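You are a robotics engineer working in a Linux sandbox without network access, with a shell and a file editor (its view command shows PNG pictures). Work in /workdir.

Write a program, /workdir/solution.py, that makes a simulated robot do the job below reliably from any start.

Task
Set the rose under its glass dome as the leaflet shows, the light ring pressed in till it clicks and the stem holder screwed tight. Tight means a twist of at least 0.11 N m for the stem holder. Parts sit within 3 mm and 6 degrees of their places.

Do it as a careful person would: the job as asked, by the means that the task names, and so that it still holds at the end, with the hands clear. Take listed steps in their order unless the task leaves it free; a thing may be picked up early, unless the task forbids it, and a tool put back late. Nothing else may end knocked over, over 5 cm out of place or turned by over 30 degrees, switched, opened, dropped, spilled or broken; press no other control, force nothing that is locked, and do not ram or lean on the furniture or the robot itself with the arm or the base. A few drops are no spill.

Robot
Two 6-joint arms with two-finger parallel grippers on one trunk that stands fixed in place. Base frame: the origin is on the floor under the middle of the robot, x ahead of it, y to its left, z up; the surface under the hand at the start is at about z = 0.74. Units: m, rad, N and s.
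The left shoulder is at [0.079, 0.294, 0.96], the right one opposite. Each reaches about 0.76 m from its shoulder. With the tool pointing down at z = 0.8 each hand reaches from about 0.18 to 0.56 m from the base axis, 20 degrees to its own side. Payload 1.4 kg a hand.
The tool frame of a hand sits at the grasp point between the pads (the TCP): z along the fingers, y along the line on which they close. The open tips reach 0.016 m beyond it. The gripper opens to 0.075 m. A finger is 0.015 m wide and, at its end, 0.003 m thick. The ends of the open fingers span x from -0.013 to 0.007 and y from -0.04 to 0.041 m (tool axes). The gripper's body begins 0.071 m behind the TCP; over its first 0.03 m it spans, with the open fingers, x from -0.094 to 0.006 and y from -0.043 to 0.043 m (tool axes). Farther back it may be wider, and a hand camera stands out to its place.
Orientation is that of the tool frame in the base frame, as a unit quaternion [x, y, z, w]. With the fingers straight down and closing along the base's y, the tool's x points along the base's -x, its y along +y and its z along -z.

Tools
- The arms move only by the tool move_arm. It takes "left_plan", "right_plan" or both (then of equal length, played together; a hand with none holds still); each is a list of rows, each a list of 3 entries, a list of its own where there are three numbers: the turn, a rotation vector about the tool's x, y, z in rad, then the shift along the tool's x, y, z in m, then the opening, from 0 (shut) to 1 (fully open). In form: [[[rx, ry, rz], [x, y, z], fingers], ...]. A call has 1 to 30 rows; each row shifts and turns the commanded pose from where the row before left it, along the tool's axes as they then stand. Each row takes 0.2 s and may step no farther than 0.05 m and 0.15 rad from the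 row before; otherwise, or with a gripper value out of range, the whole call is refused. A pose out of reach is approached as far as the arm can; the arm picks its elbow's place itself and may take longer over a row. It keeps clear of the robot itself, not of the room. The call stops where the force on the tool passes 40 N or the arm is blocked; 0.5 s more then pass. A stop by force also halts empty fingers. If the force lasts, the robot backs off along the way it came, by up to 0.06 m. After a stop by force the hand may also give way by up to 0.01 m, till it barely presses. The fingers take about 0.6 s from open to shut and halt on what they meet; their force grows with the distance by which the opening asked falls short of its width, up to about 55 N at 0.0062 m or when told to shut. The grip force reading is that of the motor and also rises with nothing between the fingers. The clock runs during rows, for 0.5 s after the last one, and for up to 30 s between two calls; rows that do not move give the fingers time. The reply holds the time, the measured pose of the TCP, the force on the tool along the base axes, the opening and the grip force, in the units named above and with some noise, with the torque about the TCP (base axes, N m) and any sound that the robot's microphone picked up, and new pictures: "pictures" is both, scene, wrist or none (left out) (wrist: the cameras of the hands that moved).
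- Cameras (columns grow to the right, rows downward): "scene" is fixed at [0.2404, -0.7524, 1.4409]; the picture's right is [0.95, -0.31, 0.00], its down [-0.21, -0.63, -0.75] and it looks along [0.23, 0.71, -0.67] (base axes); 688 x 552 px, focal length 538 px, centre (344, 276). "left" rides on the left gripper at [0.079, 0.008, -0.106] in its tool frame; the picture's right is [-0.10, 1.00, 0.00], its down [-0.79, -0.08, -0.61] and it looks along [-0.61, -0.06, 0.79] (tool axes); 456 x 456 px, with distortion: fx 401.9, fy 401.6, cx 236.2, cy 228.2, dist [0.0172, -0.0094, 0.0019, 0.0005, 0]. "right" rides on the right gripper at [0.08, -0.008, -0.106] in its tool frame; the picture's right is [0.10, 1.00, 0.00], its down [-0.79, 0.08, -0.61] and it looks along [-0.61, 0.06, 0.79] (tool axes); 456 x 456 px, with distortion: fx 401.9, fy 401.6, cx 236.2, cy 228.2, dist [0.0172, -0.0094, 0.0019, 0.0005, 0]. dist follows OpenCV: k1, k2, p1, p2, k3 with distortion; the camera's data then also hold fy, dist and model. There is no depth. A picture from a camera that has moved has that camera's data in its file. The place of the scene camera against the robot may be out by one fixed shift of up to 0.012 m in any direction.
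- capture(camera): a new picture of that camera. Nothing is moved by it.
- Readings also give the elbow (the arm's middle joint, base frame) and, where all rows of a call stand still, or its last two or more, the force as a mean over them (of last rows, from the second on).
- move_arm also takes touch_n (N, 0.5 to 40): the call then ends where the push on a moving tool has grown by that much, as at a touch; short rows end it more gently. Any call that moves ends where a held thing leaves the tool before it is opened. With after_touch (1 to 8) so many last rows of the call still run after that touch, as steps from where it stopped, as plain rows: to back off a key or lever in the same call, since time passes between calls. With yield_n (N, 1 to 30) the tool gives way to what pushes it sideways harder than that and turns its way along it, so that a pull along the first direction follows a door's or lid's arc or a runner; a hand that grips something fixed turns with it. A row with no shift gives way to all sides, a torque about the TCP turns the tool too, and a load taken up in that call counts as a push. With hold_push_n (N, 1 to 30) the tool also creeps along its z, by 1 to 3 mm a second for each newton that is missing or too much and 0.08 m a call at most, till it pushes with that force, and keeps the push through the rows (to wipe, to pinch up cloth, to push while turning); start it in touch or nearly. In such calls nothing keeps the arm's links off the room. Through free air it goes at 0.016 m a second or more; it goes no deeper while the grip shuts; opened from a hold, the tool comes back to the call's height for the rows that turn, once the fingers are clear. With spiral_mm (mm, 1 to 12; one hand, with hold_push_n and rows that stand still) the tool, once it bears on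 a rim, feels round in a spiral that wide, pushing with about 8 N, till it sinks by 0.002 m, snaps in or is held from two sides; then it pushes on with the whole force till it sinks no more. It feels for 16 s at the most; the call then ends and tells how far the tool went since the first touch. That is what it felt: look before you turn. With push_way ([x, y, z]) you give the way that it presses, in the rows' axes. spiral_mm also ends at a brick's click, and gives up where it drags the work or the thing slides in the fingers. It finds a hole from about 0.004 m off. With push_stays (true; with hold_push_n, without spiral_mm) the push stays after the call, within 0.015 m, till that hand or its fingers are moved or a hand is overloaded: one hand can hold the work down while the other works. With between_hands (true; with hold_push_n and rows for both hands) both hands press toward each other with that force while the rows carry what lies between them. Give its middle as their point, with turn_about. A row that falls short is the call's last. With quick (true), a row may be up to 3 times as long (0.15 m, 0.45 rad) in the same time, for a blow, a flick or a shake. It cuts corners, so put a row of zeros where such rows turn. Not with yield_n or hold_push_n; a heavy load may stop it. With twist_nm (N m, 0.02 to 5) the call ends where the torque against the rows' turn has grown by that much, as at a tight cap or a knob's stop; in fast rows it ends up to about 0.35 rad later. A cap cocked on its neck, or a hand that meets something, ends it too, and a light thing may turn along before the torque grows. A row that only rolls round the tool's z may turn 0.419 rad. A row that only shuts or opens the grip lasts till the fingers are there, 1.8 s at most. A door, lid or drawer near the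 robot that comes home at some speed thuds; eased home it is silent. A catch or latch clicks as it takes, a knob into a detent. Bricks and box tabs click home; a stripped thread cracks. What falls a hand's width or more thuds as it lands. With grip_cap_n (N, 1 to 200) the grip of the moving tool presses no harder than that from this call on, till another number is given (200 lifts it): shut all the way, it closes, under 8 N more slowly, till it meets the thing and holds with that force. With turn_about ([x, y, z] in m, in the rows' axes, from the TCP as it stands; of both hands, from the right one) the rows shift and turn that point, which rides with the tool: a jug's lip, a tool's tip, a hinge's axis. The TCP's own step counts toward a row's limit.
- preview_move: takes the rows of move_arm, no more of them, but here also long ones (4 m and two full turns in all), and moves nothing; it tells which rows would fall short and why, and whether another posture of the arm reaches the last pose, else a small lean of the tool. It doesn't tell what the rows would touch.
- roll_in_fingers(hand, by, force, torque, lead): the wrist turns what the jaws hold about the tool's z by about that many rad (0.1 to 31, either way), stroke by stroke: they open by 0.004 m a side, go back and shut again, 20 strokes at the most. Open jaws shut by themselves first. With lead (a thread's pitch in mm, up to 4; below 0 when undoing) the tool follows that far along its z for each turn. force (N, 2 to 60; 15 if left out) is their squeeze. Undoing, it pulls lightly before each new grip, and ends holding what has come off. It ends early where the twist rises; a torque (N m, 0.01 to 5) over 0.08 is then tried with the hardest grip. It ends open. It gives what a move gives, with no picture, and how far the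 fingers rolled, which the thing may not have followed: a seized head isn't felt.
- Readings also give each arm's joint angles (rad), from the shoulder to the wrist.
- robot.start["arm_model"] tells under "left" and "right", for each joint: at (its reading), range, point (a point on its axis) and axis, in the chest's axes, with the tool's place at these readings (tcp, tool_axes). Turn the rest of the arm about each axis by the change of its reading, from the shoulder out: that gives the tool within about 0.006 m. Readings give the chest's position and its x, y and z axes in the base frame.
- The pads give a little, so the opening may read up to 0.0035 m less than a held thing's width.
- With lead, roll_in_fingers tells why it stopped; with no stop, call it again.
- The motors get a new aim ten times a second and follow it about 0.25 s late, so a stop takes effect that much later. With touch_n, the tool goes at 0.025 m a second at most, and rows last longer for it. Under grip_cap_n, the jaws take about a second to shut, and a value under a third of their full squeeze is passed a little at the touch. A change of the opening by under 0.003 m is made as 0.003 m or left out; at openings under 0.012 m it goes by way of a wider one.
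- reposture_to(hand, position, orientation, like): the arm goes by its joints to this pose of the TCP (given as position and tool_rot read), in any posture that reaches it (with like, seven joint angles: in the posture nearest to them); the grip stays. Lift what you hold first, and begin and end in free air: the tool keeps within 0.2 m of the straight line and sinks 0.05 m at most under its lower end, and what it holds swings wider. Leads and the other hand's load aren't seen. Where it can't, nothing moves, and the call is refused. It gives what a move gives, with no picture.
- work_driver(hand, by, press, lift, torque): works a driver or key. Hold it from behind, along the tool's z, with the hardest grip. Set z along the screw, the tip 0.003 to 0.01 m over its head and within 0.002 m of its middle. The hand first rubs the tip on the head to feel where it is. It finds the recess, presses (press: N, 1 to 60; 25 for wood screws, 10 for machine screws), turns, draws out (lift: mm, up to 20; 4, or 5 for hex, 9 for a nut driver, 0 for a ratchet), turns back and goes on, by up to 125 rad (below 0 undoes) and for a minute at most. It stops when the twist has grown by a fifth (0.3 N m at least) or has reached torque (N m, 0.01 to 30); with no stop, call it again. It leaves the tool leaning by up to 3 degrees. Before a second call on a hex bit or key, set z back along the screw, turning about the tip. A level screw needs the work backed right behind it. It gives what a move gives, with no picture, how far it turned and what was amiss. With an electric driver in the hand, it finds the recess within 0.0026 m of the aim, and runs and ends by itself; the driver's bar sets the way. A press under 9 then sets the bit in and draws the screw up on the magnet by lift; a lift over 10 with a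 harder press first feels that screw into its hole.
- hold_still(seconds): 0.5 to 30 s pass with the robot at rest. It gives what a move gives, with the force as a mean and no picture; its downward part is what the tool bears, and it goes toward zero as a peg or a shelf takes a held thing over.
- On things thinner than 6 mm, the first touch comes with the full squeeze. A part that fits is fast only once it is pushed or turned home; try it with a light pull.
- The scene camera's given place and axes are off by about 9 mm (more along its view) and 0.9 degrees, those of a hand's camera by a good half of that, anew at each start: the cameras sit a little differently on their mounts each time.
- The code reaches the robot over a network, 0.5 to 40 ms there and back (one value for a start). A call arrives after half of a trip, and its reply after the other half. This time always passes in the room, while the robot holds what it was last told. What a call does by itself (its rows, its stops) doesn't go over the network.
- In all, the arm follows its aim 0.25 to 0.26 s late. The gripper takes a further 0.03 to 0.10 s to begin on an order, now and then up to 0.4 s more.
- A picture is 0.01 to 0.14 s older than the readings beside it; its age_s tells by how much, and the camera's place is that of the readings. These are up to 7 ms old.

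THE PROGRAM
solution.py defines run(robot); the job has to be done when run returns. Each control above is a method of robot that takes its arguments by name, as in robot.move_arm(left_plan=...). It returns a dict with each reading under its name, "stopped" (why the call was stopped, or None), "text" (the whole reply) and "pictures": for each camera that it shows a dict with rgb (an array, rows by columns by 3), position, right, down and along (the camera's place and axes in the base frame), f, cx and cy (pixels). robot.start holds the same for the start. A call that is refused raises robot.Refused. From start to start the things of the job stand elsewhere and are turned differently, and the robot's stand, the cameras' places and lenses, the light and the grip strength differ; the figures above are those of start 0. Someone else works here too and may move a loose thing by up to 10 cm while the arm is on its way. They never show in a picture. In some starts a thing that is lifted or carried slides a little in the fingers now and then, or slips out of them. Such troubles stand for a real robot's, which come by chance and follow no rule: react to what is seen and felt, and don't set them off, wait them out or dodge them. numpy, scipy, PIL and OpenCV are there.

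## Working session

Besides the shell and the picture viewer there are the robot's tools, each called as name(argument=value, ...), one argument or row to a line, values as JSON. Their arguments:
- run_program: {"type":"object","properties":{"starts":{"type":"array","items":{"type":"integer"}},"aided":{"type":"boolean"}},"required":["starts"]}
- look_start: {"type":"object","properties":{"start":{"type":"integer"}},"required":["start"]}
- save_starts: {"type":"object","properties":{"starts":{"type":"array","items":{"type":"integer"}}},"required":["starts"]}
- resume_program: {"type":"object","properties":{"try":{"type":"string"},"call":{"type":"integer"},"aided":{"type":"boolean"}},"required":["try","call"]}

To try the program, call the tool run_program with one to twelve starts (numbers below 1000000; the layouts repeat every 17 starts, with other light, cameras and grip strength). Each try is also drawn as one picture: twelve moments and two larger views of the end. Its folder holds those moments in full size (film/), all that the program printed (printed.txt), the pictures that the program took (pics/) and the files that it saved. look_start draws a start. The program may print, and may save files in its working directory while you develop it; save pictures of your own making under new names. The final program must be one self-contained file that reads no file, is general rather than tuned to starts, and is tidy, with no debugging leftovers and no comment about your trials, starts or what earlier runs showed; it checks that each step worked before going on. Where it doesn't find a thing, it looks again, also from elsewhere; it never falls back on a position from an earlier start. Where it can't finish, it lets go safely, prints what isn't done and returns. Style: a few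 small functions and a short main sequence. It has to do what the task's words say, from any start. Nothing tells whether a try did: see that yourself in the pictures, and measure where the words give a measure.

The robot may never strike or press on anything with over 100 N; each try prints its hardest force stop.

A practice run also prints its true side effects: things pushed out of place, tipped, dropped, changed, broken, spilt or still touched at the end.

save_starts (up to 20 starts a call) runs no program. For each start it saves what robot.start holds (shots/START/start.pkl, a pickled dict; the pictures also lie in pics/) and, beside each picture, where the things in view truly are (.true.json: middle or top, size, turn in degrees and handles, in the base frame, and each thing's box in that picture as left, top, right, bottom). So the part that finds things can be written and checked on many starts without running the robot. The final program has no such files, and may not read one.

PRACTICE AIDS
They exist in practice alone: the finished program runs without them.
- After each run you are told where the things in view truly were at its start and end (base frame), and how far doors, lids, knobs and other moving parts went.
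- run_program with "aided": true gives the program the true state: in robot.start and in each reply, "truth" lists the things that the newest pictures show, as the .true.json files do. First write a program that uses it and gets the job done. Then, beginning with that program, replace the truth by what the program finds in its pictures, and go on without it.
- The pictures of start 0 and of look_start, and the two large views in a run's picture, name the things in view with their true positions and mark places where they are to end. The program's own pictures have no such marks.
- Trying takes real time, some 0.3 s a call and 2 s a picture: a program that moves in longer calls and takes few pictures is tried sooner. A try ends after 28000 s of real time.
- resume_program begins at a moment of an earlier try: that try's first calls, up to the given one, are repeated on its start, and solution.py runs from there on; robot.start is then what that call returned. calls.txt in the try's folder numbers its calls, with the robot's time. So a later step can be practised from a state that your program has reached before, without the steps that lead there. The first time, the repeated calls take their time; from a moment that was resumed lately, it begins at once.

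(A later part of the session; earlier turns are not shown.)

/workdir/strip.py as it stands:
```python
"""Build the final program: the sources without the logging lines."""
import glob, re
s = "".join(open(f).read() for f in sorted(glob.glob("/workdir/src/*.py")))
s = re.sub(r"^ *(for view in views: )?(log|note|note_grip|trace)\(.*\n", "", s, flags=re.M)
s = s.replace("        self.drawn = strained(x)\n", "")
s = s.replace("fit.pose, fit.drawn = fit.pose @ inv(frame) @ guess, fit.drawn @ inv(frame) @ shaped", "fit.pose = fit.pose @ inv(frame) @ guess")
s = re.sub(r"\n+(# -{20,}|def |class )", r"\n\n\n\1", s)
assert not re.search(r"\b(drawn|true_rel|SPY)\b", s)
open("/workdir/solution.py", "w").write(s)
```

```bash
cd /workdir && ls && wc -l src/* && cat build.sh s r t l 2>/dev/null
```

```text
__pycache__
build.sh
dev
kin0.py
l
pics
r
runs
s
shots
solution.py
src
start0
strip.py
sub.py
t
tmp
tools.py
  159 src/a_geom.py
  240 src/b_vision.py
  177 src/c_hand.py
  170 src/d_shapes.py
   70 src/e_calib.py
   79 src/f_map.py
  213 src/g_bench.py
  171 src/h_plan.py
  162 src/i_work.py
  322 src/j_build.py
   16 src/k_main.py
 1779 total
#!/bin/sh
# usage: build.sh [dev main]  -> solution.py (no argument: the final program)
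cd /workdir
if [ -n "$1" ]; then cat src/*.py dev/hook.py "$1" > solution.py; else python strip.py; fi
python -m py_compile solution.py
#!/bin/sh
# usage: ./s run  -> overview of all starts
for d in /workdir/runs/$1*; do echo "== $(basename $d)"; grep -a "AGAIN\|TROUBLE\|END\|Error\|!!\|File " $d/log.txt | grep -av "'snap'\|!! move_arm stopped" | sed 's/array//g; s/np.float64//g; s/[][(),'"'"']//g; s/T://g; s/; the commanded.*//; s/stopped in row [0-9]* //' | tr -s ' ' | cut -c1-${2:-210} | awk '{k=$0; sub(/^[0-9]+ [0-9]+s /,"",k); if(k!=p)print; p=k}'; done
#!/bin/sh
# usage: ./r RUN_startS from to [width] -> compact log lines between two call numbers
sed 's/array//g; s/np.float64//g; s/[][(),'"'"']//g; s/\. / /g; s/; the commanded.*//' /workdir/runs/$1/log.txt | tr -s ' ' | awk -v a=$2 -v b=$3 '$1>=a && $1<=b && !/^[0-9]+ [0-9]+s !! move_arm stopped/ {$2=""; print}' | cut -c1-${4:-130}
#!/bin/sh
awk -v a=$2 -v b=$3 '$1>=a && $1<=b' /workdir/runs/$1/trace.txt | sed 's/[][]//g' | tr -s ' '
#!/bin/sh
# usage: ./l run [lines]
cat /workdir/runs/$1*/log.txt | sed 's/array//g; s/np.float64//g; s/[][(),'"'"']//g; s/\. / /g' | tr -s ' ' | cut -c1-${3:-200} | tail -${2:-40}
```

```bash
cd /workdir && cat src/a_*.py src/b_*.py src/c_*.py
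```

```text
"""Assemble the rose keepsake as its leaflet shows.

The hands first map the table and calibrate themselves on the plinth. Each part is then found
by fitting its outline in the hand cameras, picked up, lined up while both cameras watch, seated
and checked. Poses are 4x4 matrices in the base frame, often stacked; lengths are in metres.
"""
from contextlib import suppress
from itertools import pairwise

import cv2
import numpy as np
from numpy import radians
from numpy.linalg import inv, norm
from scipy.spatial.distance import cdist
from scipy.spatial.transform import Rotation

TABLE = 0.74


class Trouble(Exception):
    """A step did not work out."""


# ---------------------------------------------------------------- geometry

def turn(i, j, angle):
    T = np.zeros(np.shape(angle) + (4, 4)) + np.eye(4)
    T[..., i, i] = T[..., j, j] = np.cos(angle)
    T[..., j, i], T[..., i, j] = np.sin(angle), -np.sin(angle)
    return T


def rx(angle):
    return turn(1, 2, angle)


def ry(angle):
    return turn(2, 0, angle)


def rz(angle):
    return turn(0, 1, angle)


def at(x=0.0, y=0.0, z=0.0):
    T = np.zeros(np.broadcast(x, y, z).shape + (4, 4)) + np.eye(4)
    T[..., 0, 3], T[..., 1, 3], T[..., 2, 3] = x, y, z
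    return T


def pose(rotation, position):
    T = at(*position)
    T[:3, :3] = rotation
    return T


def nudge(step):
    """The pose for a shift and a rotation vector."""
    return pose(cv2.Rodrigues(np.array(step[3:6], float))[0], step[:3])


def step_of(T):
    return np.r_[T[:3, 3], Rotation.from_matrix(T[:3, :3]).as_rotvec()]


def apply(T, points):
    moved = np.atleast_2d(points) @ T[..., :3, :3].swapaxes(-1, -2) + T[..., None, :3, 3]
    return moved[..., 0, :] if np.ndim(points) == 1 else moved


def heading(vector):
    return np.arctan2(vector[..., 1], vector[..., 0])


def lean(T):
    """Angle between the z axis of a pose and the vertical."""
    return np.arccos(np.clip(T[..., 2, 2], -1, 1))


def pointing(yaw, tilt):
    """A tool that points down, faces `yaw` and is tipped that way by `tilt`, camera underneath."""
    return rz(yaw) @ ry(np.pi - tilt)


def combinations(*axes):
    return [a.ravel() for a in np.meshgrid(*axes, indexing="ij")]


def around(step):
    """Angles all round, so many degrees apart."""
    return radians(np.arange(0, 360, step))


def lathe(*profile, n=36):
    """Points of a round body, from (radius, height) pairs in mm."""
    a = np.arange(n) * 2 * np.pi / n
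    return np.vstack([np.c_[r * np.cos(a), r * np.sin(a), np.full(n, z)] for r, z in profile]) / 1000


def block(xs, ys, zs):
    """Corners of a box, from its extents in mm."""
    return np.transpose(combinations(xs, ys, zs)) / 1000


# ---------------------------------------------------------------- arm kinematics

LOWEST = np.array([-2.5, -1.536, -1.05, -3.1, -1.536, -2.059])
HIGHEST = np.array([2.5, 2.059, 1.483, -0.035, 1.536, 2.059])
UPPER_ARM, FOREARM, WRIST = 0.264, (0.245, 0, 0.06), 0.074
FLANGE = at(-0.044, 0, -0.1663) @ ry(np.pi)


def shoulder(side):
    """Where an arm stands; side is 1 for the left arm, -1 for the right."""
    return np.array([0.06, 0.3 * side, 0.96])


def links(side, q):
    """Frames of the six joints and of the tool."""
    q = np.moveaxis(q, -1, 0)
    frames = [at(*shoulder(side)) @ rz(q[0])]
    for link in (at(0.02) @ ry(q[1]), at(z=UPPER_ARM) @ ry(q[2]), at(*FOREARM) @ ry(q[3]),
                 at(z=-WRIST) @ rx(q[4]), rz(q[5]), FLANGE):
        frames.append(frames[-1] @ link)
    return np.array(frames)


def joints_for(side, T):
    """Joint angles that put the tool at T; with a stretched elbow where the arm is too short."""
    flange = T @ inv(FLANGE)
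    centre = flange[..., :3, 3] - shoulder(side)
    R = rz(-heading(centre)) @ flange
    pitch = np.arctan2(R[..., 0, 2], R[..., 2, 2])
    out = norm(centre[..., :2], axis=-1) - 0.02 + WRIST * np.sin(pitch)
    up = centre[..., 2] + WRIST * np.cos(pitch)
    forearm = norm(FOREARM)
    bend = np.arccos(np.clip((out ** 2 + up ** 2 - UPPER_ARM ** 2 - forearm ** 2) / (2 * UPPER_ARM * forearm), -1, 1))
    upper = np.arctan2(out, up) - np.arctan2(forearm * np.sin(bend), UPPER_ARM + forearm * np.cos(bend))
    elbow = bend - np.arctan2(FOREARM[0], FOREARM[2])
    return np.stack([heading(centre), upper, elbow, pitch - upper - elbow,
                     -np.arcsin(np.clip(R[..., 1, 2], -1, 1)), np.arctan2(R[..., 1, 0], R[..., 1, 1])], -1)


def joint_room(q):
    """How far the joints are from their limits and from a stretched elbow."""
    return np.minimum(q - LOWEST, HIGHEST - q).min(-1)


def sag(side, q):
    """How far elbow and wrist bend under the weight of the hand."""
    frames = links(side, q)
    weight = apply(frames[6], (-0.044, 0, -0.12))
    bent = np.zeros(np.shape(q))
    for joint, axis, softness in ((2, 1, 0.035), (3, 1, 0.13), (4, 0, 0.13)):
        way, lever = frames[joint][..., :2, axis], weight[..., :2] - frames[joint][..., :2, 3]
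        bent[..., joint] = softness * (way[..., 1] * lever[..., 0] - way[..., 0] * lever[..., 1])
    return bent


# ---------------------------------------------------------------- pictures

def tint(rgb):
    """Log red/green and log green/blue relative to the table's wood, and log brightness."""
    level = np.log(rgb + 8)
    return level[..., 0] - level[..., 1] - 0.14, level[..., 1] - level[..., 2] - 0.28, level[..., 1]


def balanced(rgb):
    """The picture, smoothed and rid of the camera's colour cast where it shows enough of the table."""
    rgb = cv2.GaussianBlur(rgb.astype(np.float32), (0, 0), 0.7)
    a, b, l = tint(rgb[::4, ::4])
    wood = (np.abs(a) < 0.12) & (np.abs(b) < 0.12) & (l > 4.9)
    if wood.sum() > 500:
        rgb *= np.exp([-np.median(a[wood]), 0, np.median(b[wood])]).astype(np.float32)
    return rgb


# For each material: a score that is high on it, and the score at which it begins.
MATERIALS = {
    "brass": (lambda a, b, l: b + 2 * np.minimum(a, 0) - 2 * np.maximum(a - 0.35, 0), 0.36),
    "green": (lambda a, b, l: 0.15 * np.minimum(b, 0.8) - a, 0.22),
    "red": (lambda a, b, l: a - 0.5 * b, 0.4),
    "marble": (lambda a, b, l: -b - np.maximum(4.4 - l, 0), 0.1),
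    "black": (lambda a, b, l: 0.5 * (4.6 - l) - np.hypot(a + 0.14, b + 0.28), -0.08),
    "finger": (lambda a, b, l: 5 - l, 0.5),
    "hole": (lambda a, b, l: 5 - l, 0.7),
    "oak": (lambda a, b, l: 1.5 * a + 0.25 * (5.2 - l), 0.14),
    "glass": (lambda a, b, l: -l, None),
    "table": (lambda a, b, l: -np.maximum(np.hypot(a, b), 0.2 * (5.3 - l)), -0.08),
    "wood": (lambda a, b, l: -np.hypot(a - 0.05, 0.7 * (b - 0.11)), -0.17),
}


def sample(image, uv):
    flat = uv.reshape(-1, 2).astype(np.float32)
    rows = np.resize(flat, (len(flat) // 256 + 1, 256, 2))
    values = cv2.remap(image, rows, None, cv2.INTER_LINEAR, borderMode=cv2.BORDER_REPLICATE)
    return values.reshape(-1, *image.shape[2:])[:len(flat)].reshape(uv.shape[:-1] + image.shape[2:])


def fill(image, points, value):
    cv2.fillConvexPoly(image, cv2.convexHull(np.round(np.clip(points, -2e4, 2e4)).astype(np.int32)), value)


def disc(radius):
    return cv2.getStructuringElement(cv2.MORPH_ELLIPSE, (2 * radius + 1,) * 2)


class View:
    """One picture of a hand camera, with the state of both arms when it was taken."""

    def __init__(self, hand, picture):
        self.hand, self.q, self.width = hand, hand.q, hand.width
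        self.arms = [(arm, arm.q, arm.width) for arm in (hand, hand.other)]
        self.focal = np.array([picture["f"], picture.get("fy", picture["f"])])
        self.centre = np.array([picture["cx"], picture["cy"]]) - 0.5
        self.lens = np.array(picture.get("dist", np.zeros(5)), float)
        self.rgb, self.masks, self.solids = balanced(picture["rgb"]), {}, []
        self.place()

    def place(self):
        """Put the camera where the present calibration has it, and mask the robot."""
        self.pose = self.hand.camera(self.q)
        self.clear = np.ones(self.rgb.shape[:2], np.uint8)
        self.clear[int(self.project(apply(self.hand.frames(self.q)[6], (7e-3, 0, -0.062)))[1]):] = 0
        for arm, q, width in self.arms:
            pieces = [apply(arm.frames(q)[6], finger) for finger in both_fingers(FINGER, width)]
            if arm is not self.hand:
                pieces += [centre + radius * BALL for centre, radius in zip(*arm.balls(q, width)) if radius > 0.0095]
            for piece in pieces:
                if ((piece - self.pose[:3, 3]) @ self.pose[:3, 2]).min() > 0.02:
                    fill(self.clear, self.project(piece), 0)
        self.clear = cv2.erode(self.clear, disc(2), borderValue=0)

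    def pixels(self, points):
        """Pixels of points that are given in the camera's frame."""
        xy = points[..., :2] / np.maximum(points[..., 2:], 1e-3)
        x, y = xy[..., 0], xy[..., 1]
        r = np.minimum(x * x + y * y, 1.5)
        k1, k2, p1, p2 = self.lens[:4]
        skew = np.stack([2 * p1 * x * y + p2 * (r + 2 * x * x), p1 * (r + 2 * y * y) + 2 * p2 * x * y], -1)
        return (xy * (1 + k1 * r + k2 * r * r)[..., None] + skew) * self.focal + self.centre

    def project(self, points):
        return self.pixels((points - self.pose[:3, 3]) @ self.pose[:3, :3])

    def sees(self, uv):
        return sample(self.clear, uv) > 0

    def on_level(self, uv, z):
        """The point at height z that is seen at a pixel."""
        ray = self.pose[:3, :3] @ np.r_[(uv - self.centre) / self.focal, 1]
        return self.pose[:3, 3] + ray * (z - self.pose[2, 3]) / min(ray[2], -0.02)

    def shows(self, material):
        if material not in self.masks:
            score, threshold = MATERIALS[material]
            if material == "hole":
                ground = tint(cv2.medianBlur(np.clip(self.rgb, 0, 255).astype(np.uint8), 21).astype(np.float32))
                threshold = np.where(MATERIALS["oak"][0](*ground) > 0.03, score(*ground) + 0.5, np.inf)
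            self.masks[material] = (score(*tint(self.rgb)) > threshold).astype(np.uint8)
        return self.masks[material]


# ---------------------------------------------------------------- fitting shapes to pictures

def outline(view, C, corners, gap):
    """Points along the outline of a convex piece at pose C in the camera, with their normals."""
    uv = view.pixels(apply(C, corners))
    first = cv2.convexHull(uv.astype(np.float32), returnPoints=False).ravel()
    second = np.roll(first, -1)
    edge = uv[second] - uv[first]
    length = norm(edge, axis=1) + 1e-9
    run = np.r_[0, np.cumsum(length)]
    along = np.arange(gap / 2, run[-1], max(gap, run[-1] / 200))
    k = np.searchsorted(run, along) - 1
    share = ((along - run[k]) / length[k])[:, None]
    points = corners[first[k]] * (1 - share) + corners[second[k]] * share
    return points, np.c_[edge[k, 1], -edge[k, 0]] / length[k, None]


def find_edges(view, uv, normal, material, reach):
    """Offsets along the normals at which the material ends, and which of them are sound."""
    score, threshold = MATERIALS[material]
    t = np.arange(-reach - 3, reach + 3.1, 0.5)
    profile = score(*tint(sample(view.rgb, uv[:, None] + normal[:, None] * t[:, None])))
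    if threshold is not None:
        profile = np.clip(profile, threshold - 0.4, threshold + 0.4)
    fall = (profile[:, :-6] - profile[:, 6:]) * np.exp(-0.35 * (t[3:-3] / reach) ** 2)
    rough = t[6:-6][fall[:, 3:-3].argmax(1)]
    across = uv[:, None] + normal[:, None] * (rough[:, None] + np.arange(-3, 3.1, 0.5))[..., None]
    colours = sample(view.rgb, across)
    inner, outer = colours[:, :2].mean(1), colours[:, -2:].mean(1)
    jump = (inner - outer)[:, None]
    cover = np.clip(((colours - outer[:, None]) * jump).sum(-1) / ((jump ** 2).sum(-1) + 1), 0, 1)
    within, beyond = score(*tint(inner)), score(*tint(outer))
    sound = view.sees(across).all(1) & (within - beyond > 0.08)
    if material in ("black", "oak", "hole"):
        sound &= within > threshold - 0.25
    elif material != "glass":
        sound &= (within > threshold) & (beyond < threshold)
    if material == "marble":
        sound &= (tint(outer)[1] < 0.2) & (tint(outer)[2] > 4.4)
    return rough + cover.sum(1) / 2 - 3.25, sound


def find_lines(view, uv, normal, width, reach):
    """Offsets along the normals of a dark line on a pale ground, and which of them are sound."""
    def green(offsets):
        return sample(view.rgb, uv[:, None] + normal[:, None] * offsets[..., None])[..., 1] + 8

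    t = np.tile(np.arange(-reach, reach + 0.1, 0.5), (len(uv), 1))
    side = width[:, None] + 1.5
    depth = np.minimum(green(t + side), green(t - side)) * 3 / (green(t) + green(t + side / 4) + green(t - side / 4))
    rough = t[0][depth.argmax(1)]
    across = rough[:, None] + np.linspace(-1, 1, 25) * (side + 0.5)
    level = green(across)
    dip = np.clip(1 - level / np.linspace(level[:, 0], level[:, -1], 25).T, 0, 1)
    dip = np.clip(dip / (dip.max(1, keepdims=True) + 1e-6) - 0.3, 0, 0.4) + 1e-9
    yellow = tint(sample(view.rgb, uv[:, None] + normal[:, None] * across[..., None]))[1].max(1)
    sound = (depth.max(1) > 1.2) & (level[:, [0, -1]].min(1) > 83) & (yellow < 0.2)
    return (dip * across).sum(1) / dip.sum(1), sound & view.sees(uv + normal * rough[:, None])


def outside(uv, hulls):
    """Which pixels lie clear of some convex polygons."""
    clear = np.ones(len(uv), bool)
    for hull in hulls:
        near = ((uv > hull.min((0, 1)) - 2) & (uv < hull.max((0, 1)) + 2)).all(1) & clear
        clear[near] = [cv2.pointPolygonTest(hull, p, True) < -1.5 for p in uv[near].tolist()]
    return clear


def match_shape(view, T, shape, reach, behind=()):
    """A shape's visible outline points, their normals, where the picture has them, which of them
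    are sound, and how many points the whole outline has.

    A shape is a list of convex pieces, each with its material. `behind` lists solids that may hide it.
    """
    C = inv(view.pose) @ T
    shape = shape if C[2, 3] > 0.05 else []
    hulls = [(kind, corners, cv2.convexHull(view.pixels(apply(C, corners)).astype(np.float32)))
             for kind, corners in shape]
    covers = [cv2.convexHull(view.project(solid).astype(np.float32)) for solid in behind]
    found, total = [(np.zeros((0, 3)), np.zeros((0, 2)), np.zeros((0, 2)), np.zeros(0, bool))], 1
    for material, corners in shape:
        points, normal = outline(view, C, corners, 2.5)
        uv = view.pixels(apply(C, points))
        kin = ("red", "green") if material in ("red", "green") else (material,)
        bare = outside(uv, [hull for kind, other, hull in hulls if kind in kin and other is not corners])
        total += bare.sum()
        bare &= view.sees(uv)
        bare[bare] = outside(uv[bare], covers)
        points, normal, uv = points[bare], normal[bare], uv[bare]
        if not len(uv):
            continue
        if material == "groove":
            width = np.abs(((view.pixels(apply(C, points * (1.06, 1.06, 1))) - uv) * normal).sum(1))
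            offset, sound = find_lines(view, uv, normal, width, reach)
        else:
            offset, sound = find_edges(view, uv, normal, material, reach + 3 * (material == "red"))
        found.append((points, normal * (0.35 if material == "red" else 1), uv + normal * offset[:, None], sound))
    return [np.concatenate(column) for column in zip(*found)] + [total]


class Fit:
    """The pose at which a shape best matches some views.

    `spread` is how far the true pose may be from the guess, in mm and degrees along the guess's axes;
    `give` is a strain that the shape may be under, to either side.
    `whole` is the part of the outline that is in sight, `share` the part of that which the pictures
    confirm, `count` the number of such points. `free` is the pose with little regard to the guess.
    """

    def __init__(self, views, shape, guess, spread, reaches=(10, 6, 4, 3), behind=(), give=0):
        def strained(x):
            return guess @ nudge(x) @ (np.eye(4) + x[6] * give)

        prior = np.diag(np.r_[np.array(spread[:3]) / 1000, radians(spread[3:]), 1] ** -2.0)
        x = np.zeros(7)
        for reach in reaches:
            matches = [match_shape(view, strained(x), shape, reach, behind) for view in views]
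            for _ in range(3):
                poses = np.array([strained(x + step) for step in 1e-5 * np.eye(8, 7, -1)])
                misses = np.concatenate([((view.project(apply(poses, points[ok])) - target[ok]) * normal[ok]).sum(-1)
                                         for view, (points, normal, target, ok, _) in zip(views, matches)], -1)
                miss, slope = misses[0], (misses[1:] - misses[0]).T / 1e-5
                weight = 0.5 / (1 + (miss / max(0.7, reach / 3)) ** 2)
                information, pull = slope.T @ (slope * weight[:, None]), slope.T @ (weight * miss)
                self.free = guess @ nudge(x - np.linalg.solve(information + prior / 9, pull + prior @ x / 9))
                x = x - np.linalg.solve(information + prior, pull + prior @ x)
            if not len(miss):
                break
        visible = sum(len(match[0]) for match in matches)
        self.pose, self.information, self.count = guess @ nudge(x), information[:6, :6], int((np.abs(miss) < 1.5).sum())
        self.share, self.whole = self.count / max(1, visible), visible / sum(match[4] for match in matches)
        self.drawn = strained(x)


# ---------------------------------------------------------------- hands

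STROKE = 0.075
CAMERA = {"left": nudge([0.0794, 0.0078, -0.1071, -0.4968, -0.5476, 1.6017]),
          "right": nudge([0.0798, -0.0078, -0.1061, -0.5338, -0.4839, 1.4167])}
FINGERTIP = np.array([[7, 0, 16], [7, 2.7, 16], [-3.9, 0, 16], [-16.4, 0, 2.1], [-30.3, 0, -19.3],
                      [7, 7.4, -10.1], [7, 0, -30]]) / 1000
FINGER = np.vstack([FINGERTIP, np.array([[-70, 0, -66], [7, 0, -66], [7, 20, -42], [7, 25, -66]]) / 1000])
BALL = lathe((0, -1), (0.71, -0.71), (1, 0), (0.71, 0.71), (0, 1), n=8) * 1000

# Balls (x, y, z, radius) that cover a finger, the rest of the hand and the forearm.
FINGER_BALLS = np.array([[4, 1.5, 13, 3], [-2, 1.5, 12, 3], [3, 3, 0, 4], [-13, 3, 0, 4], [2, 4, -15, 5],
                         [-26, 4, -18, 5], [-1, 8, -35, 9], [-44, 6, -37, 7], [-2, 16, -55, 9],
                         [-65, 8, -52, 9]]) / 1000
HAND_BALLS = np.array([[x, y, -82, 18] for x in (-80, -44, -8) for y in (-29, 0, 29)]
                      + [[-44, 0, z, 33] for z in (-115, -150, -180)]
                      + [[20, 0, -120, 10], [50, 0, -120, 10], [87, -6, -116, 19], [87, 6, -116, 19]]) / 1000
FOREARM_BALLS = np.array([[x, 0, 60 * min(1, x / 80), 40] for x in (0, 60, 120, 180, 245)]) / 1000


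def both_fingers(points, width):
    left = points + np.eye(points.shape[1])[1] * width / 2
    return left, left * (1, -1, 1, 1)[:points.shape[1]]


class Hand:
    """One arm. `trim` holds its joint offsets, the shift of its base and that of its camera."""

    def __init__(self, robot, name):
        self.robot, self.name, self.side = robot, name, 1 if name == "left" else -1
        self.trim, self.opening, self.other, self.load, self.finger_sights = np.zeros(15), 1.0, None, None, []
        self.heard = []
        self.note(robot.start)
        self.aim = self.first = self.q

    def note(self, reply):
        self.reply = reply
        rotation = Rotation.from_quat(reply[self.name + "_tool_rot"]).as_matrix()
        self.q = joints_for(self.side, pose(rotation, reply[self.name + "_position"]))
        self.width = reply[self.name + "_gripper_width"]
        self.force = np.array(reply[self.name + "_contact_force"])
        self.heard += [reply["heard"]] if reply.get("heard") else []

    def frames(self, q, trim=None):
        """Where the joints and the tool truly are at the readings q."""
        trim = self.trim if trim is None else trim
        return at(*trim[6:9]) @ links(self.side, q + trim[:6] + sag(self.side, q))

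    def camera(self, q, trim=None):
        trim = self.trim if trim is None else trim
        return self.frames(q, trim)[6] @ CAMERA[self.name] @ nudge(trim[9:])

    @property
    def pose(self):
        return self.frames(self.q)[6]

    def solve(self, T):
        """The readings at which the tool truly is at T, and how much room the joints then have."""
        true = joints_for(self.side, at(*-self.trim[6:9]) @ T)
        q = true - self.trim[:6]
        q = q - sag(self.side, q)
        return q, np.minimum(joint_room(true), joint_room(q))

    def balls(self, q, width):
        """Centres and radii of balls that cover the arm; the four at the fingertips come first."""
        hand = np.vstack([np.stack(both_fingers(FINGER_BALLS, width), 1).reshape(-1, 4), HAND_BALLS])
        frames = self.frames(q)
        centres = np.concatenate([apply(frames[6], hand[:, :3]), apply(frames[2], FOREARM_BALLS[:, :3])], -2)
        return centres, np.r_[hand[:, 3], FOREARM_BALLS[:, 3]]

    def rows_to(self, q, pace):
        """Rows that take the aim straight through joint space to q."""
        count = int(np.ceil(max(np.abs(q - self.aim).sum() / 0.14, 1)))
        while True:
            poses = links(self.side, np.linspace(self.aim, q, count + 1))[6]
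            steps = inv(poses[:-1]) @ poses[1:]
            if norm(steps[:, :3, 3], axis=1).max() <= pace:
                self.aim = q
                return [[step[3:].tolist(), step[:3].tolist(), self.opening] for step in map(step_of, steps)]
            count += 1

    def play(self, rows, rest=2, **options):
        rows = rows + [[[0, 0, 0], [0, 0, 0], self.opening]] * rest
        for first in range(0, len(rows), 30):
            self.note(self.robot.move_arm(**{self.name + "_plan": rows[first:first + 30]}, **options))
            self.other.note(self.reply)
            if self.reply["stopped"] or "out of reach" in self.reply["text"]:
                self.aim = self.q.copy()
                raise Trouble(self.reply["stopped"] or f"out of the {self.name} arm's reach")

    def follow(self, path, pace=0.035, rest=2):
        """Run through a list of joint readings."""
        self.play([row for q in path for row in self.rows_to(q, pace)], rest)

    def line(self, start, end):
        """Joint readings along the straight way between two poses."""
        step = step_of(inv(start) @ end)
        count = int(max(norm(step[:3]) / 0.015, norm(step[3:]) / 0.1)) + 1
        path, room = self.solve(np.array([start @ nudge(step * (k + 1) / count) for k in range(count)]))
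        if room.min() < 0:
            raise Trouble(f"out of the {self.name} arm's reach")
        return path

    def settle(self, T, within=0.001):
        """Work off what friction in the joints leaves of the way to T."""
        goal = self.line(T, T)[0]
        for k in range(12):
            miss = T[:3, 3] - self.pose[:3, 3]
            if k < 4 and norm(step_of(inv(self.pose) @ T)[3:]) > 0.012:
                self.follow([self.aim + 0.8 * (goal - self.q)], rest=0)
            elif norm(miss) > within:
                self.shift(0.6 * miss)

    def slide(self, T, pace=0.02, within=0.001):
        """Go straight to T."""
        self.follow(self.line(self.pose, T), pace)
        self.settle(T, within)

    def advance(self, start, end, **options):
        """Move the aim by the short way from one pose to another."""
        here, there = self.solve(np.array([start, end]))[0]
        self.play(self.rows_to(self.aim + there - here, 0.02), 0, **options)

    def shift(self, way):
        self.advance(self.pose, at(*way) @ self.pose)

    def lower(self, T, push=7.0, guided=0.0):
        """Go down to T in small steps until the tool is there, pushes with so many newtons or bends the wrist.

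        The readings steer it, but for the last stretch, on which a seat guides it. Gives the height that is left.
        """
        start, forces = self.pose, [self.force[2]] * 2
        for _ in range(90):
            aside, height = (T - self.pose)[:2, 3], (self.pose - T)[2, 3]
            bent = norm(step_of(self.pose @ inv(start))[3:5])
            felt = np.array(forces[-2:]) - np.median(forces[:6])
            if height < 0.0005 or felt.min() > push or felt[1] > 2 * push or bent > 0.022:
                break
            steered = height > guided
            step = np.clip(min(abs(height - guided), height) / 4, 0.001, 0.003 if steered else 0.002)
            if steered and norm(aside) > 0.0009 + (height - guided) / 5:
                step = 0.0003
            self.shift(np.r_[0.45 * steered * aside, -step])
            forces.append(self.force[2])
            trace(self, T, step)
        return height

    def open(self, width):
        self.opening = float(np.clip(width / STROKE, 0, 1))
        self.play([], 4)

    def shut(self, force):
        self.opening = 0.0
        self.play([], 8, grip_cap_n=force)

    def pinch(self, width):
        """Hold a soft thing without squashing it: close to a width, anew until the fingers come to rest at it."""
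        asked = width - 0.0003
        for _ in range(12):
            self.opening = asked / STROKE
            for _ in range(2):
                with suppress(Trouble):  # the thing gives way at the touch, which reads as losing it
                    self.play([], 4, grip_cap_n=200)
            if abs(self.width - width) < 0.0006:
                return
            asked -= 0.25 * (self.width - width)
            self.open(width + 0.008)
        raise Trouble("the fingers do not come to rest at the width asked")

    def look(self):
        return View(self, self.robot.capture(camera=self.name)["pictures"][self.name])

    def look_from(self, q):
        self.follow([q])
        return self.look()
```

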